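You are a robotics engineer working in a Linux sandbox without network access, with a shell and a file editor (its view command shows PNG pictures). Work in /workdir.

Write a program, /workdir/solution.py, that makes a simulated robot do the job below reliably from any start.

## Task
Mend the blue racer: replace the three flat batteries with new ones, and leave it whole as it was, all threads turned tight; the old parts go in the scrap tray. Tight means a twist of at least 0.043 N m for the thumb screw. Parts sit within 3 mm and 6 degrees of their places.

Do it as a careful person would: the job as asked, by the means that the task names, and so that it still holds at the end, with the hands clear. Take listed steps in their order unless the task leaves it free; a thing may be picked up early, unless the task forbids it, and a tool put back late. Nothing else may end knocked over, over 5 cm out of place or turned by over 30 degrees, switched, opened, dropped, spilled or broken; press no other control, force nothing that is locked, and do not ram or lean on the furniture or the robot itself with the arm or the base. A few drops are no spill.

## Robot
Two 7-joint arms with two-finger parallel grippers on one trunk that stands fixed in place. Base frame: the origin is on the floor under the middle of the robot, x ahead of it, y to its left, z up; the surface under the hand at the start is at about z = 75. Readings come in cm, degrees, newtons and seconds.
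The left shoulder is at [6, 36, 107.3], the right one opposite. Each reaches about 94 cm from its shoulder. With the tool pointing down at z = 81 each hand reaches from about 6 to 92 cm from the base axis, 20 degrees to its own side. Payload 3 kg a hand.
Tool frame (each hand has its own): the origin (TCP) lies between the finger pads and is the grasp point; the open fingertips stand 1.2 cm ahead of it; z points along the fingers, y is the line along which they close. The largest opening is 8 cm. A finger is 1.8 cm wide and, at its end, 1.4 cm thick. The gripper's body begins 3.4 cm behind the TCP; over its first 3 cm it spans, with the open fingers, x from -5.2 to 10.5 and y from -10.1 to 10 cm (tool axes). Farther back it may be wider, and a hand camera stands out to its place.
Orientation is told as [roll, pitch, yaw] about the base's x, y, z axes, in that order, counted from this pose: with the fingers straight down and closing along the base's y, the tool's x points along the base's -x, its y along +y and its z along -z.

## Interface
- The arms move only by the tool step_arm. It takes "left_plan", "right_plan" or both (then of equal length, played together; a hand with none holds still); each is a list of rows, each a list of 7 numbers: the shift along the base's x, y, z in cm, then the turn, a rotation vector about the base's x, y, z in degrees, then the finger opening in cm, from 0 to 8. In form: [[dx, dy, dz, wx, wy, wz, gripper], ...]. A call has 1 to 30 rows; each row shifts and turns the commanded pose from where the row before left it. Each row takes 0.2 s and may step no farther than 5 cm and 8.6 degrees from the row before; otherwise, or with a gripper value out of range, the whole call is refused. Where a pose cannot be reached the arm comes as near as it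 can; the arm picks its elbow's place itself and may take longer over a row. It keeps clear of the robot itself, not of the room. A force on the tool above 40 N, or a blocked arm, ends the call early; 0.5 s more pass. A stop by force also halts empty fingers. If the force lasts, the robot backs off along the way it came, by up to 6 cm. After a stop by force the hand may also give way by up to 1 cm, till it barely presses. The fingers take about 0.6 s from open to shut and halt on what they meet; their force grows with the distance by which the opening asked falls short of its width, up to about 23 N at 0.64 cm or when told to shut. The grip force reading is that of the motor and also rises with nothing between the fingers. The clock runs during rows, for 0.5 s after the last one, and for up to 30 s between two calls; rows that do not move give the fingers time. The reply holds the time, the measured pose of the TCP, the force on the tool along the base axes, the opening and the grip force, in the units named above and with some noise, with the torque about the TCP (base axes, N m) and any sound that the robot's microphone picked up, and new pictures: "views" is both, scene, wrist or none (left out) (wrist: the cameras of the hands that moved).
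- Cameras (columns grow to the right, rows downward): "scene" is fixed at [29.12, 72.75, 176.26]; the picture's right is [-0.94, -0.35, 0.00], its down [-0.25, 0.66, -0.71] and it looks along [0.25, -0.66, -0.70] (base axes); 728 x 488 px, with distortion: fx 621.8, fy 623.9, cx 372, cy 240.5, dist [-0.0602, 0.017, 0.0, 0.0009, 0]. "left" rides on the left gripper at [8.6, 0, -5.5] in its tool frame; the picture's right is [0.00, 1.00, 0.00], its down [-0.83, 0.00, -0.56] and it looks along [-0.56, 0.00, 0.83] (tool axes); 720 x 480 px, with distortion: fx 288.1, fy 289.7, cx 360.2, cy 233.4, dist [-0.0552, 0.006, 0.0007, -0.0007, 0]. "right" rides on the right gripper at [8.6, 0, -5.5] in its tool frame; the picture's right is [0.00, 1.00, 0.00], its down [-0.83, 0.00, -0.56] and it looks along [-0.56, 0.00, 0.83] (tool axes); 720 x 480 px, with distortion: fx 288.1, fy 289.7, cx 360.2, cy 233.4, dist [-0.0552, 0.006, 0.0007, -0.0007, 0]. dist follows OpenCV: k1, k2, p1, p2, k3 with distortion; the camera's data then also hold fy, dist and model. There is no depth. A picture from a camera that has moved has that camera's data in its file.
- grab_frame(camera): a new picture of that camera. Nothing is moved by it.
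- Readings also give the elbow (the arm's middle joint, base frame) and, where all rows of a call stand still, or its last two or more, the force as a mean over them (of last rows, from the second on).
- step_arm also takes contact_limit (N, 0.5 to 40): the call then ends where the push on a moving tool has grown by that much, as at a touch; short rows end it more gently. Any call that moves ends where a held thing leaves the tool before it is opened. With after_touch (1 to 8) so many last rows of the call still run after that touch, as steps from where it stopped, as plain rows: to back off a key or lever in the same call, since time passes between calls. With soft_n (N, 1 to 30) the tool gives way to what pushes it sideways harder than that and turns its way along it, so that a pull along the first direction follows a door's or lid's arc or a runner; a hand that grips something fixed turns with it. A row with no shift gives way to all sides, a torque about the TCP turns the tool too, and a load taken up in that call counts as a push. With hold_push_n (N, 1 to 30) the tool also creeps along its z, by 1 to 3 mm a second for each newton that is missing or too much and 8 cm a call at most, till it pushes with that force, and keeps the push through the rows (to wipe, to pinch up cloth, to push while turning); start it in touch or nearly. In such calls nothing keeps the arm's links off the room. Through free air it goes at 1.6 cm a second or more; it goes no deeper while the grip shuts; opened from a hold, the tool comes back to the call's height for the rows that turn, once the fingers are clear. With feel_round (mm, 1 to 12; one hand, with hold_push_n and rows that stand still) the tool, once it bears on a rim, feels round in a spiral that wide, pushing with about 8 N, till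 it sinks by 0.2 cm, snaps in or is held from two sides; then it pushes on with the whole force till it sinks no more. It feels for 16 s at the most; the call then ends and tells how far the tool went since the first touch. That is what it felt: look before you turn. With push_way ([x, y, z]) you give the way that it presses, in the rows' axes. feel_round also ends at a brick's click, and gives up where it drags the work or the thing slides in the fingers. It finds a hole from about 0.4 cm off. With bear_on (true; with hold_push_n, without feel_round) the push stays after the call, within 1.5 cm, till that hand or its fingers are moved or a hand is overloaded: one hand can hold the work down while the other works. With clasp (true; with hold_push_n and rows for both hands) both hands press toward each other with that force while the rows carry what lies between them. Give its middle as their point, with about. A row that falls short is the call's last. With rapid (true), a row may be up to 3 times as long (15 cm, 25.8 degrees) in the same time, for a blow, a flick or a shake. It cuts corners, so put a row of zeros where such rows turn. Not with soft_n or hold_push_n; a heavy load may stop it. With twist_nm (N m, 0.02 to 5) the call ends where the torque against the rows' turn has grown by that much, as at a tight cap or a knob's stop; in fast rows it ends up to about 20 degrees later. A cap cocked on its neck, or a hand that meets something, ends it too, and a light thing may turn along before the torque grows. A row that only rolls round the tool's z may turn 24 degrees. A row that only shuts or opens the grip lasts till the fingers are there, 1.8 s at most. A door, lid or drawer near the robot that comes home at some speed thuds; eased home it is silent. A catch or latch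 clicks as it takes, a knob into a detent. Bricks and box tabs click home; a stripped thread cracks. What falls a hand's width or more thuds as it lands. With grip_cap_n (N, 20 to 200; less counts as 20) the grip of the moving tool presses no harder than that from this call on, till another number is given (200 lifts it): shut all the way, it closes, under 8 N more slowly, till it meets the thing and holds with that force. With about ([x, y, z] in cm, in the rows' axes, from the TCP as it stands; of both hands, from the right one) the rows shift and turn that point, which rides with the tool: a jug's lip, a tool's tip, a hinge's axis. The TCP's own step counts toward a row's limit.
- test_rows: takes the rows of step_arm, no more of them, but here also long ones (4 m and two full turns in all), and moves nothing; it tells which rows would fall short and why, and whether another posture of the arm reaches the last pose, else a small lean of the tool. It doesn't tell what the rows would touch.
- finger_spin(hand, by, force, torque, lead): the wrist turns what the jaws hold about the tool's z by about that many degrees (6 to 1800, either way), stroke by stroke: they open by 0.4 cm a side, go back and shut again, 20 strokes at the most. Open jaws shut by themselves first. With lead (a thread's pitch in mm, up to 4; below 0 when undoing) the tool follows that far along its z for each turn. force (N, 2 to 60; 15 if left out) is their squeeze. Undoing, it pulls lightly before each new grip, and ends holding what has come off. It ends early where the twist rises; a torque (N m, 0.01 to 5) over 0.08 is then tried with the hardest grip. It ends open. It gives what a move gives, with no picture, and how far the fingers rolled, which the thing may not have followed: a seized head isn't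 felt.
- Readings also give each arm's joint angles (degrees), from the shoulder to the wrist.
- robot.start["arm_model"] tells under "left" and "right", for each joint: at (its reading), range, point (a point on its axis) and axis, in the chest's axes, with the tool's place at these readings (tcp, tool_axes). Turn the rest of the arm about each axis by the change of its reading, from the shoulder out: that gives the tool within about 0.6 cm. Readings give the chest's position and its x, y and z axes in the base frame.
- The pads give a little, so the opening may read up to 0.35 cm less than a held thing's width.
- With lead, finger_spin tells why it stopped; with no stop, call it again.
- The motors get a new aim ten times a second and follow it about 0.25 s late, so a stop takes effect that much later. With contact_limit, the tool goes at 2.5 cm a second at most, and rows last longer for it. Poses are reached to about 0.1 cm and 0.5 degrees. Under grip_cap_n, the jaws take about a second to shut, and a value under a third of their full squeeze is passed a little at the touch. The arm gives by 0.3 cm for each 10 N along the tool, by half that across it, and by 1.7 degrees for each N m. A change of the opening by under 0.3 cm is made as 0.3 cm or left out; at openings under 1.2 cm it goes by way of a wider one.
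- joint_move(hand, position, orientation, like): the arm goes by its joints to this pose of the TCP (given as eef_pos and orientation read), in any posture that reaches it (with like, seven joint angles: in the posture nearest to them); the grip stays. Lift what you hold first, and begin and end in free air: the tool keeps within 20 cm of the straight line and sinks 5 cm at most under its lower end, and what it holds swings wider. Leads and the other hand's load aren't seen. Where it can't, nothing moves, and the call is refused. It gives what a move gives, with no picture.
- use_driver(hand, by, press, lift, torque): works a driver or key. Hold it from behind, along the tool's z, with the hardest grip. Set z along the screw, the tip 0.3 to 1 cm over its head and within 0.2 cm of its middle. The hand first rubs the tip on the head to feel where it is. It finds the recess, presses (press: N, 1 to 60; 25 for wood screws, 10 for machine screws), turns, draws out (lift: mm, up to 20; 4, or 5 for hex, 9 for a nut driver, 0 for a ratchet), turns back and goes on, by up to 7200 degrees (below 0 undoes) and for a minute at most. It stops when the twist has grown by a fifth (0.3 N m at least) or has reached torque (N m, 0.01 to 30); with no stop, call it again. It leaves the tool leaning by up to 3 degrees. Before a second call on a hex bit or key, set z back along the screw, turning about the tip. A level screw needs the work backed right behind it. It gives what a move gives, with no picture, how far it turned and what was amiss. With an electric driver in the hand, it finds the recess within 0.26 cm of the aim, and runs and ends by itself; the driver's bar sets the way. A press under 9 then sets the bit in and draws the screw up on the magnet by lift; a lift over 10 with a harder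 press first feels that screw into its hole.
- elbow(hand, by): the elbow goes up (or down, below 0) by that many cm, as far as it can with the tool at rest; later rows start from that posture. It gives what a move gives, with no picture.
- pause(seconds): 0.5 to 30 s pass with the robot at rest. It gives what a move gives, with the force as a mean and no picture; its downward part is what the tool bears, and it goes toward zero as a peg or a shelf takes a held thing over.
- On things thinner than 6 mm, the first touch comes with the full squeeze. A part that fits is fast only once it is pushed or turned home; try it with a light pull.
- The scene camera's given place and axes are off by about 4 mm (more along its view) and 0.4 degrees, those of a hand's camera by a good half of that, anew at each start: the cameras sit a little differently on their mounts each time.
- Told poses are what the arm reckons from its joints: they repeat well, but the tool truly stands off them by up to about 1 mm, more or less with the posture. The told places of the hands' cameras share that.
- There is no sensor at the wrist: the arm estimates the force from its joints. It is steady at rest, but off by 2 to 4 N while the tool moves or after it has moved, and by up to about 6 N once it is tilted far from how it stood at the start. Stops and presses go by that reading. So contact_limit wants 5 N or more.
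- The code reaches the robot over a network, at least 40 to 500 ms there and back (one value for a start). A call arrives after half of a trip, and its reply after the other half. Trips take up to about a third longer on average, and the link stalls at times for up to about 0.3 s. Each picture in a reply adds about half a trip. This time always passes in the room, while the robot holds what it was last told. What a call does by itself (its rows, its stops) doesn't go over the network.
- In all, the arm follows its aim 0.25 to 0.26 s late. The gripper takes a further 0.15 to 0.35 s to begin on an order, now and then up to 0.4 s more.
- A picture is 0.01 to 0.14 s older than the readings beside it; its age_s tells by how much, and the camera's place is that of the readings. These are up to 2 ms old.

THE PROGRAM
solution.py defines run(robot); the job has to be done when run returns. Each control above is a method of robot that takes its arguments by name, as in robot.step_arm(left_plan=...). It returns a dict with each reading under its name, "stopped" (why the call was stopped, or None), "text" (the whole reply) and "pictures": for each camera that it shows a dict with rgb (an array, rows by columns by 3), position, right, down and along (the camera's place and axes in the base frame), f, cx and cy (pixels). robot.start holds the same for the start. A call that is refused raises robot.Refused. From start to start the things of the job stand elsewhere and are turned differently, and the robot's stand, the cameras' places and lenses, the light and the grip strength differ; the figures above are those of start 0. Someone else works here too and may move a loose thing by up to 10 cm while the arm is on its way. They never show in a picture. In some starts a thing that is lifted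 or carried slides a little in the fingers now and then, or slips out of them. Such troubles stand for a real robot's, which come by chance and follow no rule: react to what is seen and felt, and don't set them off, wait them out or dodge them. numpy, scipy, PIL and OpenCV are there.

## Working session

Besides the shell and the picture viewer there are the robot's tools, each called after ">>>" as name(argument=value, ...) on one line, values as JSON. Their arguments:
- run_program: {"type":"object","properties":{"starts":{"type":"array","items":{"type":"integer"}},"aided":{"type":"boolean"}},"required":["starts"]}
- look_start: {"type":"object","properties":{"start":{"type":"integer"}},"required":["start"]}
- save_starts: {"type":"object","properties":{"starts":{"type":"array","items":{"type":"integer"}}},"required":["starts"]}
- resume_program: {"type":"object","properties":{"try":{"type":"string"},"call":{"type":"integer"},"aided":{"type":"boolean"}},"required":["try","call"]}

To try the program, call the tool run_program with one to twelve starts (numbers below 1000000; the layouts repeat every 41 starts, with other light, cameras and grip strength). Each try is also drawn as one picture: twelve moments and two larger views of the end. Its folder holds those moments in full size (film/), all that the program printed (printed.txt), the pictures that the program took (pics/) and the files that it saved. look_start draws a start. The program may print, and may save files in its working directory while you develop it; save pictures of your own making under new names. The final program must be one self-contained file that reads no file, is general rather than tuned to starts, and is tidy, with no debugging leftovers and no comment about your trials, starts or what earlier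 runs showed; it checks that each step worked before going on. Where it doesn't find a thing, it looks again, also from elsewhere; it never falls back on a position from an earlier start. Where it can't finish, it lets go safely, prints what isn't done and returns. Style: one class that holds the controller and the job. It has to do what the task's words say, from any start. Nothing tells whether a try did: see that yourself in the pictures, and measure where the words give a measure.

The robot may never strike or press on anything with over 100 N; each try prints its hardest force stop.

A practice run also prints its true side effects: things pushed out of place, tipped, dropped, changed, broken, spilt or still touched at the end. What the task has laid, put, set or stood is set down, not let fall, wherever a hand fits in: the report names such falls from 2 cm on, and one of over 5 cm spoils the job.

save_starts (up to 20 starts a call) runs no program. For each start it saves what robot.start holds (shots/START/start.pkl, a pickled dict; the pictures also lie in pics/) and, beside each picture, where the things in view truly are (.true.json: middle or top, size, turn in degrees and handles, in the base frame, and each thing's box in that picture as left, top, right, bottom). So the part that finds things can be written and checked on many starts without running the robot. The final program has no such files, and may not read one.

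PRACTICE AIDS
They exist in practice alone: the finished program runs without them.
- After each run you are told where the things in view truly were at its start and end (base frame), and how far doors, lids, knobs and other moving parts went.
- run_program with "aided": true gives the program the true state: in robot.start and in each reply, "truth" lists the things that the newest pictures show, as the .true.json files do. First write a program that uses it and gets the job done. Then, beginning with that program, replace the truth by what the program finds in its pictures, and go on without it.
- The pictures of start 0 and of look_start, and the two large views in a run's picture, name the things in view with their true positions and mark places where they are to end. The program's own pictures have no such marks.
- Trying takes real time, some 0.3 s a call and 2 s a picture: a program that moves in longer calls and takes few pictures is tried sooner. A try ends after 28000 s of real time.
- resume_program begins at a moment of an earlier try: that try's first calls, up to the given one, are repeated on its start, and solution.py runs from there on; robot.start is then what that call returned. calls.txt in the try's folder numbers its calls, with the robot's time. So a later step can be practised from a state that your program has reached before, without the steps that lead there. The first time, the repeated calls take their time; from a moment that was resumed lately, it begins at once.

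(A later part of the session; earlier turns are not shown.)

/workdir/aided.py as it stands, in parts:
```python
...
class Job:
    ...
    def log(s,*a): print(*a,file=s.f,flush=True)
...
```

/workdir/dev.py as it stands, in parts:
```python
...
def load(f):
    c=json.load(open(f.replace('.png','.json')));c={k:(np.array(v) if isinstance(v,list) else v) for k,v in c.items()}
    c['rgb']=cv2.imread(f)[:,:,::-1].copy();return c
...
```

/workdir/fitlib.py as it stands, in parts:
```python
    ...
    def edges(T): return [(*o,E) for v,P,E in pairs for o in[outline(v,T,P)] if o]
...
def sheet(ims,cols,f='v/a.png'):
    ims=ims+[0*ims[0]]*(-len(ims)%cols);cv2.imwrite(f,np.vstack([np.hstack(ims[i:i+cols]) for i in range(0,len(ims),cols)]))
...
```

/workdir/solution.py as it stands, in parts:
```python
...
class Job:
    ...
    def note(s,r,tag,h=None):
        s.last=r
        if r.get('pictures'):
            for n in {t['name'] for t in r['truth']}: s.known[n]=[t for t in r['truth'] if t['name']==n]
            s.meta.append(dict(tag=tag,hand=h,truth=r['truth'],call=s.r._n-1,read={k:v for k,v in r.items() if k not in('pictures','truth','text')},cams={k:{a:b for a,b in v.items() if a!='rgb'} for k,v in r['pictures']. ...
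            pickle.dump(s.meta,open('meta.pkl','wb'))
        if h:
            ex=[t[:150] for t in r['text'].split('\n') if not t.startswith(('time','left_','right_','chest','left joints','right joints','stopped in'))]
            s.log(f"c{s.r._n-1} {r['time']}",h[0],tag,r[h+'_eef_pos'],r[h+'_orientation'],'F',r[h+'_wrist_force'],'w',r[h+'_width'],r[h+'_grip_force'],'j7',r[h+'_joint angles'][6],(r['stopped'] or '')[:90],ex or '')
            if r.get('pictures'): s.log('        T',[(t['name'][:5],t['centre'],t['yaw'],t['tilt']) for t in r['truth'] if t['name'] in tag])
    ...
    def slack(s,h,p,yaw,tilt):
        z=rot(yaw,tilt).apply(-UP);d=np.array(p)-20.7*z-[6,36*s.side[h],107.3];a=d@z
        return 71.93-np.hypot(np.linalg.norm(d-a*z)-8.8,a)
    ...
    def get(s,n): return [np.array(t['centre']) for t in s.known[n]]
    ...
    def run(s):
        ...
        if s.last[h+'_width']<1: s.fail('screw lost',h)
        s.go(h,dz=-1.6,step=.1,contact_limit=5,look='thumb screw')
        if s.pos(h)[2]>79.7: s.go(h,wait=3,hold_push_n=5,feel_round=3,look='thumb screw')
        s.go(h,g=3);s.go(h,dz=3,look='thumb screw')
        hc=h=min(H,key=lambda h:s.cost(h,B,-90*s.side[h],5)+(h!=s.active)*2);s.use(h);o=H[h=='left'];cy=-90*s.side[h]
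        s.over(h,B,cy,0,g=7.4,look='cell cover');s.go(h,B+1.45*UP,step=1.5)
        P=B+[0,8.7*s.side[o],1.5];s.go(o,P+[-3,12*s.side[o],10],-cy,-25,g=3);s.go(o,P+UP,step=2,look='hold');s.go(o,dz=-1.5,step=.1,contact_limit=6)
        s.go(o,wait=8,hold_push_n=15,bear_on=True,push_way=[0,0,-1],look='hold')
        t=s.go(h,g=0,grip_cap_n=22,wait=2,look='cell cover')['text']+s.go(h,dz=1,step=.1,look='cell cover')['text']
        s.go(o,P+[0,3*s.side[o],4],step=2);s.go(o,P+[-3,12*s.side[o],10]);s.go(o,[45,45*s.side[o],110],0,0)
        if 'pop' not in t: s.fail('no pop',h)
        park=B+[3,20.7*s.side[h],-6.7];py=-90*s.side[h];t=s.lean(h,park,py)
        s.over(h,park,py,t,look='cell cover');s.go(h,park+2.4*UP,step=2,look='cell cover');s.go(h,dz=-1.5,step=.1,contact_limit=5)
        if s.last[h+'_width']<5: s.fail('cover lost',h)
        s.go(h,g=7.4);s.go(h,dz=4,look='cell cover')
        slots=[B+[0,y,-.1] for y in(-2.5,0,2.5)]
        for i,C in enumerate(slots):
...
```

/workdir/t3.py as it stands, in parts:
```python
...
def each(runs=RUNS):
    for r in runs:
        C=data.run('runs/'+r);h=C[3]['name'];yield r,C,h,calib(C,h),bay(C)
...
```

```bash
cd /workdir && cat > t6.py <<'E'
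from t3 import *
r,C,h,m,B=next(each(['026_start11']))
sel=[]
for i,c in enumerate(C):
    if c['name']=='scene': continue
    print(i,c['name'][0],c['tag'][:5],(np.array(c['read'][c['name']+'_eef_pos'])-B).round().astype(int),round(c['read'][c['name']+'_width']),end=' | ')
E
python3 t6.py
```

```text
1 l start [-21  20  21] 8 | 2 r start [-16 -26  31] 8 | 3 l cal[7 [-6  0 14] 8 | 4 l cal[7 [-1 -2  7] 8 | 5 l cal[7 [-1 -2  7] 8 | 6 l cal[7 [-2 -3  7] 8 | 7 l cal[7 [-2  0  7] 8 | 8 l thumb [ 0 -6  5] 3 | 9 l thumb [ 0 -6  4] 3 | 10 l thumb [ 0 -6  2] 1 | 11 l thumb [ 0 -6  2] 2 | 12 l thumb [ 0 -6  4] 2 | 13 l thumb [-11 -10   6] 2 | 14 l thumb [-11 -10  -1] 2 | 15 l thumb [-11 -10  -3] 2 | 16 l thumb [-11 -10  -4] 2 | 17 l thumb [-11 -10  -1] 3 | 18 l cell  [0 0 5] 7 | 19 r hold[ [ 0 -9  2] 3 | 20 r hold[ [ 0 -9  1] 3 | 21 l cell  [0 0 2] 6 | 22 l cell  [0 0 3] 6 | 23 l cell  [ 3 21  5] 6 | 24 l cell  [ 3 21 -4] 6 | 25 l cell  [ 3 21 -1] 7 | 26 l flat  [ 0 -2  6] 6 | 27 l flat  [ 0 -2  3] 5 | 28 l scrap [-8 21  6] 5 | 29 l flat  [-6 21 -4] 5 | 30 l scrap [-6 21  2] 6 | 31 l flat  [0 0 5] 6 | 32 l flat  [0 0 3] 5 | 33 l scrap [-8 21  5] 5 | 34 l flat  [-8 21 -4] 5 | 35 l scrap [-8 21  2] 6 | 36 l flat  [0 2 5] 6 | 37 l flat  [0 2 3] 5 | 38 l scrap [-8 21  5] 5 | 39 l flat  [-10  21  -4] 5 | 40 l scrap [-10  21   2] 6 | 41 l fresh [ -9 -17   5] 6 | 42 l fresh [ -9 -17  -1] 6 | 43 l fresh [ -9 -17  -2] 5 | 44 l fresh [ 0 -2  5] 5 | 45 l fresh [ 0 -3  4] 5 | 46 l fresh [ 0 -3  6] 6 | 47 l fresh [ -9 -24   6] 6 | 48 l fresh [ -9 -24  -1] 6 | 49 l fresh [ -9 -24  -2] 5 | 50 l fresh [0 3 6] 5 | 51 l fresh [0 3 4] 5 | 52 l fresh [0 3 6] 6 | 53 l fresh [ -9 -21   5] 6 | 54 l fresh [ -9 -20  -1] 6 | 55 l fresh [ -9 -20  -2] 5 | 56 l fresh [0 0 5] 5 | 57 l fresh [0 0 4] 5 | 58 l fresh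 [0 0 6] 6 | 59 l cell  [ 3 21  6] 8 | 60 l cell  [ 4 21 -2] 8 | 61 l cell  [ 4 21 -3] 6 | 62 l cell  [0 0 5] 6 | 63 l cell  [0 0 3] 6 | 64 l cell  [0 0 5] 7 | 65 l thumb [-11 -10   6] 3 | 66 l thumb [-11 -10  -2] 3 | 67 l thumb [-11 -10  -2] 2 | 68 l thumb [ 0 -6  5] 2 | 69 l thumb [ 0 -6  5] 2 | 70 l thumb [ 0 -6  3] 2 | 71 l thumb [ 0 -6  2] 2 | 72 l thumb [ 0 -6  2] 2 | 73 l thumb [ 0 -6  2] 1 | 74 l thumb [ 0 -6  8] 2 | 
```

```bash
cd /workdir && cat > t6.py <<'E'
from t3 import *
r,C,h,m,B=next(each(['026_start11']))
ims=[]
for i in (9,12,14,26,27,40,42,45,52,60,63,69):
    im=(255*(data.rgb(C[i])/255.)**.7).astype('u1')[110:440,140:580,::-1].copy();cv2.putText(im,str(i),(4,14),0,.5,(0,255,0));ims.append(im)
sheet(ims,4)
E
python3 t6.py
```

```text
(no output)
```

View /workdir/v/a.png

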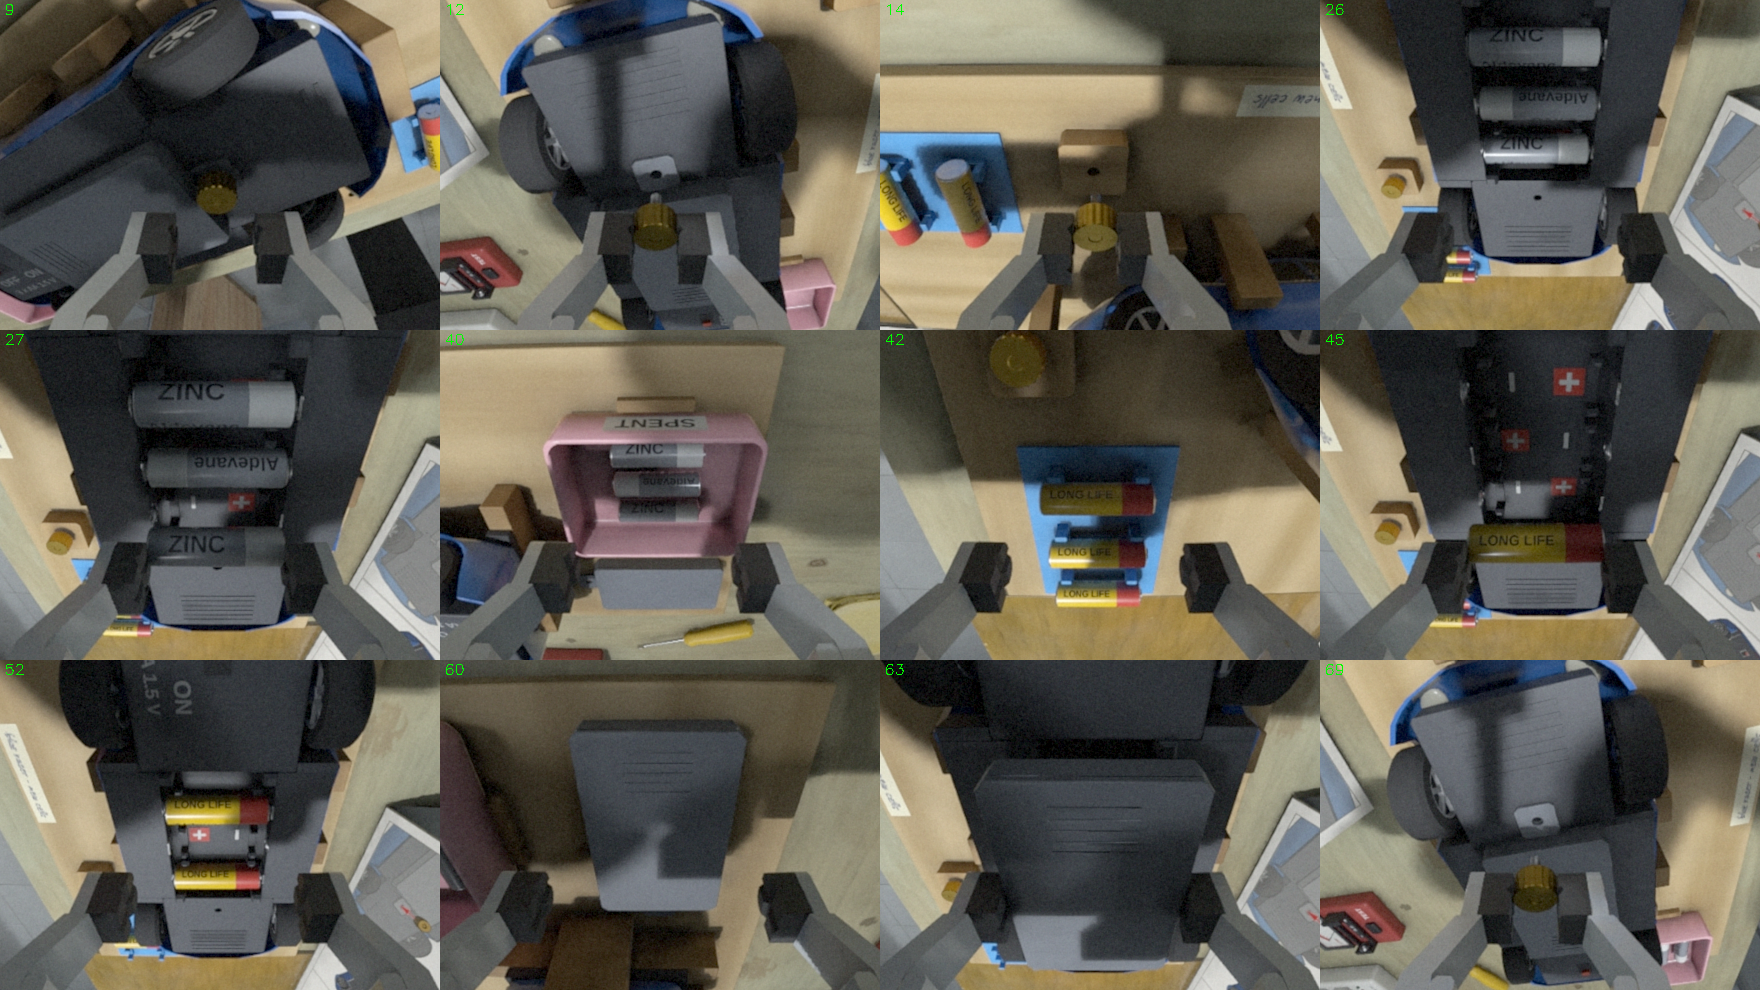

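```bash
cd /workdir && cat > head.py <<'E'
"""Changes the three batteries of the blue racer.

Lengths are in cm, angles in degrees and forces in newtons. A frame is a 4 x 4 pose.
A stance of a hand is [x, y, z, yaw, tilt]. In the hand's frame z points away from the
fingertips, y is the line along which they close, and the camera sits on the -x side.
In the car's frame the origin is the middle of the battery bay, level with the upturned
chassis; x runs from the screw to the switch and y toward the screw's stand.
"""
from itertools import product
from types import SimpleNamespace

import cv2
import numpy as np
from scipy.optimize import least_squares
from scipy.spatial.transform import Rotation


# ---------------------------------------------------------------------------- geometry

def pose(at=(0, 0, 0), yaw=0, tilt=0):
    """The frame at a point, tilted about its y axis and then turned about the vertical."""
    cy, ct = np.cos(np.radians([yaw, tilt]))
    sy, st = np.sin(np.radians([yaw, tilt]))
    return np.array([[cy * ct, -sy, cy * st, at[0]], [sy * ct, cy, sy * st, at[1]],
                     [-st, 0, ct, at[2]], [0, 0, 0, 1]])


def frame_of(stance):
    return pose(stance[:3], *stance[3:])


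def stance_of(frame):
    angles = np.arctan2([-frame[0, 1], -frame[2, 0]], [frame[1, 1], frame[2, 2]])
    return np.r_[frame[:3, 3], np.degrees(angles)]


def place(frame, points):
    return np.asarray(points, float) @ frame[:3, :3].T + frame[:3, 3]


def within(frame, other):
    """The other frame as it is seen from the first."""
    return np.linalg.inv(frame) @ other


def nudge(frame, change, axes):
    """Shifts a frame, and turns it about its own origin, along the given axes."""
    moved = frame.copy()
    moved[:3, 3] += axes @ change[:3]
    moved[:3, :3] = cv2.Rodrigues(axes @ np.radians(change[3:6]))[0] @ frame[:3, :3]
    return moved


def grid(xs, ys, zs):
    return np.array(list(product(xs, ys, zs)), float)


def slab(half_x, half_y, low, high, radius=0, at=(0, 0)):
    """The corners of an upright block with rounded edges."""
    arc = np.radians(np.arange(0, 91, 15))
    corner = np.c_[half_x - radius * (1 - np.cos(arc)), half_y - radius * (1 - np.sin(arc))]
    points = [[*(p * [sx, sy] + at), z] for p in corner
              for sx, sy, z in product((1, -1), (1, -1), (low, high))]
    return np.unique(np.round(points, 4), axis=0)


def disc(radius, low, high, at=(0, 0)):
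    return slab(radius, radius, low, high, radius, at)


def rod(radius, start, end):
    """A cylinder along y."""
    return disc(radius, start, end)[:, [0, 2, 1]]


# ------------------------------------------------------------------------------ vision

def mounted(view, mount):
    """Corrects the told place of a view's camera by a shift and a turn in its own axes."""
    view.at = view.told_at + mount[:3] @ view.told_axes
    view.axes = cv2.Rodrigues(np.radians(mount[3:6]))[0] @ view.told_axes
    return view


def project(view, points):
    ray = (np.asarray(points, float) - view.at) @ view.axes.T
    depth = np.maximum(ray[..., 2], 1e-3)
    x, y = np.clip(ray[..., 0] / depth, -2, 2), np.clip(ray[..., 1] / depth, -2, 2)
    k1, k2, p1, p2, k3 = view.distortion
    r = x * x + y * y
    gain = 1 + r * (k1 + r * (k2 + r * k3))
    return view.centre + view.focal * np.stack(
        [x * gain + 2 * p1 * x * y + p2 * (r + 2 * x * x),
         y * gain + 2 * p2 * x * y + p1 * (r + 2 * y * y)], -1)


def hide(view, points):
    """Marks the part of a view that a convex shape covers."""
    hull = cv2.convexHull(project(view, points).round().astype(np.int32))
    cv2.fillConvexPoly(view.clear, hull, 0)
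    cv2.polylines(view.clear, [hull], True, 0, 6)


def sample(image, pixels):
    table = pixels.astype(np.float32).reshape(-1, pixels.shape[-2], 2)
    return cv2.remap(image, table, None, cv2.INTER_LINEAR).reshape(pixels.shape[:-1])


def rim(flat, count):
    """Evenly spread points round the convex hull of flat points, as weights on those
    points, with the outward normal at each."""
    order = cv2.convexHull(flat.astype(np.float32), returnPoints=False)[:, 0]
    sides = flat[np.roll(order, -1)] - flat[order]
    lengths = np.linalg.norm(sides, axis=1)
    ends = np.cumsum(lengths)
    run = (np.arange(count) + .5) / count * ends[-1]
    side = np.searchsorted(ends, run)
    back = (ends[side] - run) / lengths[side]
    weights = np.zeros((count, len(flat)))
    weights[np.arange(count), order[side]] = back
    weights[np.arange(count), np.roll(order, -1)[side]] = 1 - back
    return weights, sides[side, ::-1] * [1, -1] / lengths[side, None]


def outline(view, frame, shape, axes):
    """The pixels in clear sight on a convex shape's outline, their outward normals, and
    how they move with the shape."""
    points = place(frame, shape)
    ray = (points - view.at) @ view.axes.T
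    if ray[:, 2].min() < 1:
        return None
    weights, normals = rim(ray[:, :2] / ray[:, 2:], 72)
    points = weights @ points
    pixels = project(view, points)
    seen = sample(view.clear, pixels) > 0
    if seen.sum() < 12:
        return None
    ways = [*axes.T, *(np.cross(np.radians(axis), points - frame[:3, 3]) for axis in axes.T)]
    motion = np.stack([project(view, points + .01 * way) - pixels for way in ways], -1) * 100
    return pixels[seen], normals[seen], motion[seen]


def fit(views, parts, frame, slack, span=0, axes=None):
    """Moves a model until its outlines lie on the edges in the views.

    Each part is a convex shape with the colour in which it stands out. The slack is the
    doubt in each shift and turn; the span is how far to try level shifts first. Returns
    the frame, with the share of the outlines that was found as its match.
    """
    if axes is None:
        axes = pose(yaw=stance_of(frame)[3])[:3, :3]
    pairs = [(view, shape, view.log @ colour) for view in views for shape, colour in parts]

    def outlines(at):
        traced = [(outline(view, at, shape, axes), image) for view, shape, image in pairs]
        return [(*line, image) for line, image in traced if line]

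    if span:
        steps = np.linspace(-span, span, 2 * int(min(span / .07, 15)) + 1)
        shifts = grid(steps, steps, [0])
        score = -1e-3 * np.linalg.norm(shifts, axis=1)
        for pixels, normals, motion, image in outlines(frame):
            moved = pixels + np.einsum("nij,sj->sni", motion[..., :3], shifts)
            rise = sample(image, moved - 2.5 * normals) - sample(image, moved + 2.5 * normals)
            score += np.tanh(rise / (2 * CONTRAST)).sum(1)
        frame = nudge(frame, np.r_[shifts[score.argmax()], 0, 0, 0], axes)
    # The seventh unknown is by how many pixels the outlines look swollen.
    change, stiffness = np.zeros(7), np.r_[np.maximum(slack, 1e-4), .7] ** -2
    for reach in (7, 5, 4, 3, 3, 3):
        lines = outlines(nudge(frame, change, axes))
        if not lines:
            return SimpleNamespace(frame=frame, match=0.0)
        across = np.arange(-reach - 1.5, reach + 1.6, .25)
        offsets, slopes, gaps, weights = across[6:-6], [], [], []
        for pixels, normals, motion, image in lines:
            cut = sample(image, pixels[:, None] + normals[:, None] * (across + change[6])[:, None])
            rise = cut[:, :-12] - cut[:, 12:]
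            best = (rise * np.exp(-.5 * (offsets / reach) ** 2)).argmax(1)
            top = rise[np.arange(len(best)), best]
            peak = (rise - .6 * top[:, None]).clip(0) * (abs(offsets - offsets[best, None]) < 2.1)
            gaps.append(peak @ offsets / (peak.sum(1) + 1e-9))
            weights.append((top / CONTRAST - .3).clip(0, 1))
            slopes.append(np.c_[np.einsum("ni,nij->nj", normals, motion), np.ones(len(best))])
        slopes, gaps, weights = map(np.concatenate, (slopes, gaps, weights))
        step = np.zeros(7)
        for _ in range(4):
            trust = slopes.T * weights / (1 + ((gaps - slopes @ step) * 4 / reach) ** 2) ** 2 / 4
            step = np.linalg.solve(trust @ slopes + np.diag(stiffness),
                                   trust @ gaps - stiffness * change)
        change += step
    match = np.mean((weights > .3) & (abs(gaps - slopes @ step) < 1.3))
    return SimpleNamespace(frame=nudge(frame, change, axes), match=float(match))


def sweep(views, parts, tilt, middle, half, heights, yaws, cell, count=5):
    """The likeliest frames of a model that lies at one of the heights, anywhere within
    half of the middle, judged on the views as laid flat on a map of square cells."""
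    shapes = [place(pose(tilt=tilt), shape) for shape, _ in parts]
    size, pad = int(half / cell), int(np.abs(np.concatenate(shapes)).max() * 1.5 / cell) + 1
    steps = np.arange(-size, size + 1) * cell
    ground = np.stack(np.meshgrid(middle[0] + steps, middle[1] + steps, 0, indexing="ij"), -1)
    ways = np.radians(np.arange(8) * 22.5)
    ways = np.round(2.5 * np.c_[np.cos(ways), np.sin(ways)]).astype(int)
    width, found = len(steps), []
    for height in heights:
        fields = []
        for shape, (_, colour) in zip(shapes, parts):
            field, seen = np.zeros((8, width, width), np.float32), 0
            for view in views:
                pixels = project(view, ground[:, :, 0] + UP * (height + shape[:, 2].mean()))
                flat = cv2.blur(sample(view.log @ colour, pixels), (2, 2))
                clear = cv2.erode(sample(view.clear, pixels), np.ones((7, 7)), borderValue=0)
                for layer, way in zip(field, ways):
                    rise = np.roll(flat, way, (0, 1)) - np.roll(flat, -way, (0, 1))
                    layer += clear * np.tanh(rise / (2 * CONTRAST))
                seen = seen + clear
            field = np.pad(field / np.maximum(seen, min(2, len(views))), [(0,), (pad,), (pad,)])
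            fields.append([*field, *-field])
        scores = np.zeros((len(yaws), width, width), np.float32)
        for score, yaw in zip(scores, yaws):
            for shape, field in zip(shapes, fields):
                flat = place(pose(yaw=yaw), shape)[:, :2]
                weights, normals = rim(flat, 32)
                layers = np.round(np.arctan2(normals[:, 1], normals[:, 0]) * 8 / np.pi)
                for (i, j), layer in zip((weights @ flat / cell).round().astype(int) + pad, layers):
                    score += field[int(layer)][i:i + width, j:j + width]
        best = scores.max(0)
        peaks = np.argwhere(best == cv2.dilate(best, np.ones((9, 9))))
        for i, j in peaks[np.argsort(-best[tuple(peaks.T)])[:count]]:
            at = ground[i, j, 0] + UP * height
            found.append((best[i, j], pose(at, yaws[scores[:, i, j].argmax()], tilt)))
    return [frame for _, frame in sorted(found, key=lambda entry: -entry[0])[:count]]


# ---------------------------------------------------------------- the parts and the jig

UP = np.array([0.0, 0.0, 1.0])
SIDE = {"left": 1, "right": -1}
TABLE_HEIGHT = 75.0

# Colours, as weights on the logarithms of red, green and blue.
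WARM, ORANGE, RED, PINK, LIGHT = np.float32(
    [[.5, .5, -1], [1, 0, -1], [1, -1, 0], [1, -2, 1], [.33, .34, .33]])
CONTRAST = 0.2

# Places and heights in the car's frame.
TABLE, BOARD = -8.1, -6.7
THREAD = np.array([-5.9, 0, 0])
STAND = np.array([-10.5, 11.25, -5.5])

# What the car and its board are known by.
BODY = (slab(12.5, 5.6, -3, 0, 2.5), -ORANGE)
MAT = (slab(5.85, 3.6, -6.55, -6.55, 0, (-20.75, 8.9)), -ORANGE)
SWITCH = (slab(.22, .3, 0, .33, 0, (9.92, 0)), RED)
E
cat > t7.py <<'E'
from head import *
import pickle,json,glob,time,sys
def mk(p,hand,rd):
    v=SimpleNamespace(told_at=np.array(p['position']),told_axes=np.array([p['right'],p['down'],p['along']]),focal=np.array([p['f'],p['fy']]),centre=np.array([p['cx'],p['cy']]),distortion=p['dist'])
    v.log=cv2.GaussianBlur(np.log(p['rgb'].astype('f4')+8),(0,0),.7);v.clear=np.ones(v.log.shape[:2],'u1');mounted(v,np.zeros(6))
    if hand!='scene':
        T=pose(rd[hand+'_eef_pos']);T[:3,:3]=Rotation.from_euler('xyz',rd[hand+'_orientation'],degrees=True).as_matrix();w=rd[hand+'_width']/2
        for s in(1,-1):
            hide(v,place(T,np.r_[grid((-.9,.9),(s*w,s*(w+1.5)),(-1.2,.9))]));hide(v,place(T,np.r_[grid((-.9,.9),(s*(w+.2),s*(w+1.5)),(.7,)),grid((-1.1,1.1),(s*(w+.9),s*(w+3.3)),(3.6,))]))
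        v.clear[442:]=0
    return v
if __name__=='__main__':
  np.set_printoptions(suppress=True,precision=2,linewidth=200)
  for n in list(range(43))+[51,52,92,133,1000,1001,1002]:
    S=pickle.load(open(f'shots/{n}/start.pkl','rb'));B=None
    for f in glob.glob(f'shots/{n}/pics/*.true.json'):
        for t in json.load(open(f))['things']:
            if t['name']=='cell cover': B=np.array(t['centre'])+[0,.9,-.5]
    V=[mk(S['pictures'][h],h,S) for h in SIDE];t=time.time()
    c=sweep(V,[BODY,MAT],0,(65,0),50,[83.1],np.arange(0,360,5),.4,4)
    F=[fit(V,[BODY,MAT],f,[1,1,.5,0,0,3],1) for f in c]
    print(n,B[:2],stance_of(c[0])[:4]-[*B,90],stance_of(F[0].frame)[:4]-[*B,90],np.array([f.match for f in F]),round(time.time()-t,1))
E
python3 t7.py
```

```text
0 [73.3 -8. ] [0.1 0.  0.  0. ] [-0.11  0.18 -0.61  0.2 ] [0.7  0.44 0.54 0.32] 0.4
1 [78.3  2. ] [0.3 0.  0.  0. ] [-0.22  0.26 -0.49  0.53] [0.65 0.66 0.49 0.56] 0.3
2 [68.3 -8. ] [-1.3  1.6  0.   5. ] [-0.22  0.57  0.13  1.  ] [0.61 0.51 0.52 0.13] 0.3
3 [73.3 -3. ] [0.1 0.2 0.  0. ] [ 0.24  0.06 -0.68 -0.27] [0.47 0.41 0.42 0.21] 0.3
4 [68.3 12. ] [-0.1  0.8  0.   0. ] [-0.07  0.54 -0.16  0.83] [0.46 0.25 0.32 0.47] 0.3
5 [68.3 -3. ] [-0.1  0.6  0.   0. ] [-0.35  0.48 -0.04  0.76] [0.52 0.36 0.62 0.62] 0.3
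6 [63.3 -3. ] [ 0.1 -0.2  0.   0. ] [-0.22 -0.16 -0.29  0.2 ] [0.49 0.35 0.44 0.29] 0.3
7 [63.3  2. ] [0.5 0.4 0.  0. ] [-0.1   0.34 -0.21  0.25] [0.64 0.57 0.58 0.38] 0.3
8 [73.3  7. ] [0.5 0.2 0.  0. ] [-0.09  0.15 -0.19  0.22] [0.67 0.51 0.52 0.36] 0.3
9 [78.3 -3. ] [-1.7  1.   0.   5. ] [-0.18  0.53 -0.5   1.15] [0.47 0.26 0.37 0.21] 0.3
10 [63.3 12. ] [0.1 0.4 0.  0. ] [-0.21  0.14 -0.35 -0.34] [0.51 0.34 0.49 0.39] 0.3
11 [78.3 12. ] [0.3 0.  0.  0. ] [-0.55  0.01  0.6   0.22] [0.51 0.52 0.52 0.35] 0.3
12 [63.3  7. ] [0.1 0.6 0.  0. ] [-0.16  0.05 -0.04  0.33] [0.54 0.67 0.63 0.1 ] 0.3
13 [78.3 -8. ] [-1.3  0.8  0.   5. ] [-0.3   0.32  0.01  0.99] [0.62 0.61 0.56 0.46] 0.3
14 [63.3  7. ] [0.5 0.6 0.  0. ] [-0.07  0.14  0.07  0.21] [0.53 0.87 0.31 0.09] 0.3
15 [78.3 12. ] [-1.7  1.2  0.   5. ] [-0.61  0.23  0.22  1.31] [0.59 0.58 0.52 0.12] 0.6
16 [63.3  2. ] [0.1 0.4 0.  0. ] [-0.34  0.33 -0.19  0.28] [0.59 0.42 0.32 0.18] 0.9
17 [68.3 -3. ] [-0.1  0.2  0.   0. ] [-0.29  0.18  0.43 -0.46] [0.47 0.43 0.39 0.38] 0.3
18 [68.3  7. ] [-0.1  0.6  0.   0. ] [-0.56  0.03 -0.04  0.22] [0.47 0.56 0.33 0.1 ] 0.3
19 [68.3  7. ] [-0.1  0.2  0.   0. ] [-0.38 -0.04  0.35  0.21] [0.55 0.54 0.5  0.13] 0.7
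20 [73.3  7. ] [0.1 0.2 0.  0. ] [ 0.01  0.35 -0.47  0.15] [0.58 0.44 0.11 0.36] 0.6
21 [78.3 -3. ] [-1.7  0.6  0.   5. ] [-0.77  0.29  0.26  2.11] [0.41 0.28 0.26 0.26] 0.7
22 [78.3 -3. ] [-1.7  1.   0.   5. ] [-1.43  0.7   0.25  2.19] [0.43 0.38 0.15 0.4 ] 0.5
23 [63.3 12. ] [0.5 0.4 0.  0. ] [ 0.2  -0.07  0.02  0.  ] [0.54 0.81 0.78 0.3 ] 0.8
24 [68.3  2. ] [-0.1  0.4  0.   0. ] [-0.23  0.34 -0.22 -0.02] [0.48 0.32 0.58 0.61] 0.7
25 [68.3 -3. ] [0.3 0.2 0.  0. ] [-0.16 -0.04 -0.27 -0.14] [0.63 0.37 0.59 0.36] 0.4
26 [78.3  7. ] [-1.7  1.4  0.   5. ] [-0.99  0.4   0.11  1.5 ] [0.5  0.32 0.41 0.14] 0.4
27 [73.3 -8. ] [0.1 0.4 0.  0. ] [ 0.07  0.06  0.13 -0.15] [0.45 0.48 0.33 0.34] 0.4
28 [73.3  2. ] [-0.3  0.8  0.   0. ] [-0.34  0.08  0.1   0.43] [0.41 0.34 0.08 0.11] 0.4
29 [73.3  7. ] [0.1 0.6 0.  0. ] [-0.36  0.37  0.24  0.65] [0.54 0.41 0.07 0.17] 0.6
30 [78.3  2. ] [-2.1  1.2  0.   5. ] [-0.31  0.21 -0.39  0.92] [0.67 0.4  0.51 0.13] 0.6
31 [68.3  7. ] [-0.1  0.2  0.   0. ] [-0.36  0.37 -0.11  0.04] [0.63 0.38 0.61 0.61] 0.5
32 [68.3 -3. ] [0.3 0.6 0.  0. ] [-0.09  0.52 -0.42  0.18] [0.62 0.38 0.57 0.24] 0.3
33 [63.3  7. ] [0.5 0.6 0.  0. ] [-0.08 -0.36 -0.15  0.1 ] [0.56 0.53 0.2  0.1 ] 0.3
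34 [73.3 -3. ] [-1.5  1.   0.   5. ] [-0.25  0.16 -0.35  0.53] [0.67 0.42 0.58 0.5 ] 0.3
35 [78.3  2. ] [0.3 0.8 0.  0. ] [-0.34  0.5  -0.06  0.37] [0.68 0.52 0.51 0.32] 0.3
36 [78.3 -3. ] [-1.7  0.6  0.   5. ] [-0.68  0.3  -0.31  1.52] [0.58 0.39 0.15 0.15] 0.4
37 [73.3  7. ] [0.1 0.6 0.  0. ] [-0.39  0.22  0.25  0.14] [0.56 0.6  0.6  0.11] 0.3
38 [73.3 12. ] [0.1 0.8 0.  0. ] [-0.2   0.37 -0.25  0.07] [0.62 0.35 0.64 0.61] 0.3
39 [73.3  7. ] [-0.3  0.6  0.   0. ] [-0.07  0.11 -0.31 -0.5 ] [0.47 0.27 0.11 0.22] 0.3
40 [78.3 -8. ] [0.3 0.4 0.  0. ] [-0.37  0.18  0.11  0.35] [0.62 0.56 0.5  0.21] 0.3
41 [73.3 -8. ] [-1.1  1.2  0.   5. ] [-0.33  0.46 -0.08  0.93] [0.55 0.18 0.34 0.1 ] 0.3
42 [78.3  2. ] [-0.5  0.8  0.   0. ] [ 0.15  0.34 -0.16  0.03] [0.48 0.37 0.2  0.15] 0.3
51 [63.3 12. ] [0.1 0.4 0.  0. ] [-0.34  0.17  0.14  0.65] [0.51 0.48 0.4  0.12] 0.3
52 [78.3 12. ] [-0.9  0.4  0.   0. ] [-0.19  0.21 -0.18  0.14] [0.64 0.47 0.18 0.11] 0.3
92 [63.3 12. ] [0.1 0.8 0.  0. ] [-0.3   0.32  0.13  0.73] [0.59 0.75 0.1  0.08] 0.3
133 [63.3 12. ] [0.1 0.4 0.  0. ] [-0.36  0.17 -0.16  0.17] [0.67 0.44 0.68 0.69] 0.3
1000 [63.3  2. ] [0.5 0.4 0.  0. ] [ 0.02  0.19 -0.23  0.54] [0.59 0.44 0.37 0.28] 0.3
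1001 [68.3 -3. ] [0.3 0.2 0.  0. ] [ 0.23  0.36 -0.4   0.07] [0.56 0.3  0.48 0.19] 0.4
1002 [68.3  7. ] [-0.1  0.6  0.   0. ] [-0.48  0.08  0.18 -0.04] [0.5  0.36 0.27 0.64] 0.3
```

```bash
cd /workdir && python3 - <<'E'
s=open('head.py').read()
s=s[:s.index('# ---------------------------------------------------------------- the parts and the jig')]
s=s.replace("""    if span:
        steps = np.linspace(-span, span, 2 * int(min(span / .07, 15)) + 1)
        shifts = grid(steps, steps, [0])
""","""    if span:
        steps = np.linspace(-span, span, 2 * int(min(span / .07, 15)) + 1)
        shifts = grid(steps, steps if slack[1] > .05 else [0], [0])
""")
open('p1.py','w').write(s)
E
cat > p2.py <<'E'
# ----------------------------------------------------------------- the jig and the parts

UP = np.array([0.0, 0.0, 1.0])
TABLE_HEIGHT = 75.0

# Colours, as weights on the logarithms of red, green and blue, and the step of an edge.
WARM, ORANGE, RED, PINK, LIGHT = np.float32(
    [[.5, .5, -1], [1, 0, -1], [1, -1, 0], [1, -2, 1], [.33, .34, .33]])
CONTRAST = 0.2

# Heights and places in the car's frame.
TABLE, BOARD, COVER_TOP = -8.1, -6.7, 1.08
SUPPORTS = (TABLE, BOARD, -6.2, -.8, 0, COVER_TOP)
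THREAD, STAND = (-5.9, 0), (-10.5, 11.25)
STAND_TOP = -5.5
SLOTS = (0, -2.5, 2.5)
CLIPS = [pose((x, 8.92, -5.4), 180) for x in (-16.7, -20.5, -24.3)]
COVER_SEAT = pose((0, 0, .5))
SCREW_TIGHT, SCREW_LOOSE, SCREW_STOOD = .965, 1.385, -4.825

# The marks by which the car and its board are known.
BODY = (slab(12.5, 5.6, -3, 0, 2.5), -ORANGE)
MAT = (slab(5.85, 3.6, -6.55, -6.55, 0, (-20.75, 8.9)), -ORANGE)
SWITCH = (slab(.22, .3, 0, .33, 0, (9.92, 0)), RED)
SEATED_HEAD = (disc(.77, SCREW_TIGHT - .425, SCREW_TIGHT + .425, THREAD), WARM)
STAND_HOLE = (disc(.25, STAND_TOP, STAND_TOP, STAND), -LIGHT)
TAB_HOLE = (disc(.25, .3, .3, THREAD), -LIGHT)
THREAD_HOLE = (disc(.21, 0, 0, THREAD), -LIGHT)

# Blocks that a hand has to stay above: x, y, half sizes, top.
JIG = [(0, 0, 99, 99, TABLE), (0, 2.8, 26.9, 12.4, BOARD), (0, 0, 12.5, 5.6, 0),
       (*STAND, 1.5, 1.5, STAND_TOP), (-20.5, 8.9, 5.3, 2.2, -5.4), (0, -37, 60, 20, 20),
       (-6.8, 0, .9, 6.8, -3.6), (11.15, 0, .9, 6.8, -3.6),
       (-13.8, 0, 1.2, 2, -.9), (13.8, 0, 1.2, 2, -.9),
       *[(7.3 * i, 4.8 * j, 2.5, .95, 1.2) for i in (1, -1) for j in (1, -1)],
       *[(2.9 * i, 6.2 * j, 1, .75, -.9) for i in (1, -1) for j in (1, -1)]]

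# A loose thing has its origin in its middle. Its looks are the models under which it may
# show, its lies the tilts at which it may come to rest, and its rests (x, y, yaw, tilt)
# free places on the board. A grip is the hand's yaw on the thing, the width that it
# holds, how far up the pads the middle lies, and the hand's largest tilt.
HEAD, SHANK = disc(.77, -.425, .425), disc(.2, -1.575, -.9)
SCREW = dict(
    name="the thumb screw", lies=(90, 180), cell=.13, turns=range(0, 360, 20),
    looks=[[(HEAD, WARM), (SHANK, colour)] for colour in (-ORANGE, LIGHT)],
    grips=[(0, 1.47, .15, 56), (180, 1.47, .15, 56)],
    rests=[(x, 12.2, 90, tilt) for x in (1.5, 7.5, 13.5) for tilt in (90, 114)])
LID, TAB = slab(4.95, 2.95, -.5, .58, .4), slab(.95, .8, -.5, -.2, .2, THREAD)
COVER = dict(
    name="the cover", lies=(0,), cell=.25, turns=range(0, 360, 8),
    looks=[[(LID, colour), (TAB, colour)] for colour in (-ORANGE, LIGHT)],
    grips=[(0, 5.85, .25, 16), (180, 5.85, .25, 16)],
    rests=[(-20.7, -3, 0, 0), (21.2, -3, 0, 0), (21.2, -3, 180, 0), (3, 12, 0, 0)])
BARREL, PLUS_END = rod(.7, -2.38, 2.38), rod(.7, 1.18, 2.38)
CELL = dict(
    lies=(0,), cell=.15,
    grips=[(0, 4.8, -.47, 40), (180, 4.8, -.47, 40), (90, 1.4, .4, 8), (-90, 1.4, .4, 8)],
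    rests=[(x, y, yaw, 0) for x, y in ((-20.7, -3), (20.7, -3), (5, 11.5))
           for yaw in (0, 60, 120, 180, 240, 300)])
FLAT_CELL = dict(CELL, name="a flat battery", turns=range(0, 180, 10),
                 looks=[[(BARREL, colour)] for colour in (LIGHT, -ORANGE, -PINK)])
NEW_CELL = dict(CELL, name="a new battery", turns=range(0, 360, 10),
                looks=[[(BARREL, ORANGE), (PLUS_END, RED)]])
TRAY = dict(
    name="the scrap tray", lies=(0,), cell=.3, turns=range(0, 180, 8),
    looks=[[(np.r_[slab(4.25, 5.25, 1.5, 1.5, .8), slab(4.1, 5.1, -1.5, -1.5, .8)], PINK)]])
TRAY_WALLS = [(4.3, 0, .4, 5.3, 1.5), (-4.3, 0, .4, 5.3, 1.5),
              (0, 5.3, 4.3, .4, 1.5), (0, -5.3, 4.3, .4, 1.5)]
TRAY_LANES = [pose((x, 0, -.4), yaw) for x in (-2.1, 0, 2.1) for yaw in (0, 180)]


def plus_mark(slot, side):
    return slab(.56, .56, -.8, -.8, 0, (slot, 1.04 * side)), RED


def upright(place_xy, height, yaws=range(0, 360, 45)):
    return [pose((*place_xy, height), yaw) for yaw in yaws]


def hull_of(thing):
    return np.concatenate([shape for shape, _ in thing.looks[0]])


def height_at_rest(thing, tilt):
    return -place(pose(tilt=tilt), thing.looks[0][0][0])[:, 2].min()


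def distance(frame, other):
    return np.linalg.norm(frame[:3, 3] - other[:3, 3])


# --------------------------------------------------------------------------- the robot

SIDE = {"left": 1, "right": -1}
OTHER = {"left": "right", "right": "left"}
FINGERTIP = 1.2
SQUEEZE = 22
PALM = np.r_[grid((-1.7, 1.7), np.linspace(-10, 10, 15), [3.4]),
             grid((-3.2, 3.2), np.linspace(-10, 10, 15), [6]),
             grid((2.8, 4, 5.25), (-1.6, 0, 1.6), [3.4]),
             grid((-10.7, -8.8, -7), (-1.9, 0, 1.9), [4.4])]
FINGER = np.r_[grid((-.9, 0, .9), (0, .7, 1.45), [-FINGERTIP]), grid((-.9, .9), [1.5], [.8]),
               grid((-1.1, 1.1), (.9, 2.3, 3.3), [3.5])]
EASY, HOPELESS = 25, 200


def fingers(opening):
    finger = FINGER + [0, opening / 2, 0]
    return [finger, finger * [1, -1, 1]]


def wrist_roll(hand, stance):
    """About how far the last joint stands from the middle of its range."""
    bearing = np.degrees(np.arctan2(36 - SIDE[hand] * stance[1], stance[0] - 6))
    return bearing + SIDE[hand] * stance[3] + 45


def wound(hand, stance, roll=0):
    """The same stance, with the yaw that brings the last joint nearest to the roll."""
    turns = np.round((roll - wrist_roll(hand, stance)) / 360)
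    return stance + np.array([0, 0, 0, 360 * turns * SIDE[hand], 0])


def reach_left(hand, frame):
    """How much farther the arm could stretch at this frame of its hand."""
    wrist = frame[:3, 3] + 20.7 * frame[:3, 2] - [6, 36 * SIDE[hand], 107.3]
    along = wrist @ frame[:3, 2]
    return 71.9 - np.hypot(np.linalg.norm(wrist - along * frame[:3, 2]) - 8.8, along)


def raised(stance, height):
    return stance + np.array([0, 0, height, 0, 0])


def tilts(most):
    return [tilt for tilt in (0, 2, -2, *range(4, 60, 4), *range(-4, -60, -4)) if abs(tilt) <= most]


class BatteryChange:
    """The controller and the job. A step that goes wrong raises RuntimeError and is begun
    anew; what cannot be found or done at all raises LookupError."""

    def __init__(self, robot):
        self.robot = robot
        self.reading = robot.start
        self.hand = None
        self.opening = {hand: 8.0 for hand in SIDE}
        self.mount = {hand: np.zeros(6) for hand in SIDE}
        self.car = None
        self.things = []
        self.held = None
        self.misses = []

    # ------------------------------------------------------------------------- moving

    def tool(self, hand=None):
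        hand = hand or self.hand
        frame = pose(self.reading[hand + "_eef_pos"])
        turn = Rotation.from_euler("xyz", self.reading[hand + "_orientation"], degrees=True)
        frame[:3, :3] = turn.as_matrix()
        return frame

    def stance(self, hand=None):
        hand = hand or self.hand
        return wound(hand, stance_of(self.tool(hand)), self.reading[hand + "_joint angles"][6] + 45)

    def move(self, change=(0, 0, 0, 0, 0), opening=None, step=3.0, hand=None, wait=1, **options):
        """Sets the fingers, then changes the stance. Tells whether the move was stopped."""
        hand, change = hand or self.hand, np.asarray(change, float)
        start, spin = self.stance(hand), not change[[0, 1, 2, 4]].any()
        count = int(np.ceil(max(np.linalg.norm(change[:3]) / step,
                                np.hypot(*change[3:]) / (24 if spin else 7.5)) - 1e-9))
        frames = [frame_of(start + change * (k + 1) / count) for k in range(count)]
        frames.insert(0, frame_of(start) if spin else self.tool(hand))
        rows = [[*(after[:3, 3].round(2) - before[:3, 3].round(2)),
                 *Rotation.from_matrix(after[:3, :3] @ before[:3, :3].T).as_rotvec(degrees=True)]
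                for before, after in zip(frames, frames[1:])] + [[0] * 6] * wait
        if opening not in (None, self.opening[hand]):
            self.opening[hand] = opening
            rows.insert(0, [0] * 6)
        if self.opening[hand] == 0:
            options["grip_cap_n"] = SQUEEZE
        for batch in np.array_split(np.c_[rows, [self.opening[hand]] * len(rows)],
                                    (len(rows) + 29) // 30):
            self.reading = self.robot.step_arm(**{hand + "_plan": batch.tolist()}, **options)
            if self.reading["stopped"]:
                break
        if self.held and self.reading[self.hand + "_width"] < self.held.width - .5:
            lost, self.held = self.held, None
            lost.frame, lost.seen = self.tool() @ lost.grasp, False
            raise RuntimeError(f"{lost.name} left the fingers")
        return bool(self.reading["stopped"])

    def lift(self, height, step=2.0, **options):
        return self.move([0, 0, height, 0, 0], step=step, **options)

    def go(self, aim, hand=None, **options):
        """Goes straight to a stance, where nothing should be in the way."""
        if self.move(aim - self.stance(hand), hand=hand, **options):
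            raise RuntimeError("the hand met something on its way")

    def settle(self, aim):
        for _ in range(4):
            error = aim - self.stance()
            if abs(error[:3]).max() < .035 and abs(error[3:]).max() < .6:
                return
            self.move(error * (1 if abs(error[:3]).max() > .15 else .75), contact_limit=8)
        if abs(aim - self.stance())[:3].max() > .3:
            raise RuntimeError("the hand does not get to its place")

    def touch(self, depth, force=5, hand=None):
        """Goes down until the hand or what it holds bears on something."""
        return self.lift(-depth, step=.1, hand=hand, contact_limit=force)

    def travel(self, aim, opening=None, hand=None):
        """Goes to above a stance, on a level that clears the car."""
        here = self.stance(hand)
        hand_points = np.concatenate([PALM, *fingers(0)])
        level = self.car[2, 3] + 4.3 - min(place(pose(tilt=tilt), hand_points)[:, 2].min()
                                           for tilt in (here[4], aim[4]))
        if here[2] < level - .3:
            self.lift(level - here[2], hand=hand)
        self.go(raised(aim, max(level - aim[2], 0)), hand, opening=opening)

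    def descend(self, aim, hand=None):
        self.go(aim, hand, step=.5, contact_limit=9)

    def park(self, hand):
        here = self.stance(hand)
        self.lift(max(TABLE_HEIGHT + 22 - here[2], 0), hand=hand)
        self.move(np.array([42, 47 * SIDE[hand], TABLE_HEIGHT + 33, 0, 0]) - self.stance(hand),
                  step=4, hand=hand)

    def use(self, hand):
        """Makes this the hand at work, with the other one out of its way."""
        if hand != self.hand:
            self.park(OTHER[hand])
            self.hand = hand

    # ------------------------------------------------------------------------- seeing

    def look(self, hand=None, picture=None):
        """A view from a hand's camera, without the parts that the hand itself covers."""
        hand = hand or self.hand
        picture = picture or self.robot.grab_frame(camera=hand)["pictures"][hand]
        log = cv2.GaussianBlur(np.log(picture["rgb"].astype(np.float32) + 8), (0, 0), .7)
        view = mounted(SimpleNamespace(
            log=log, clear=np.zeros(log.shape[:2], np.uint8), distortion=picture["dist"],
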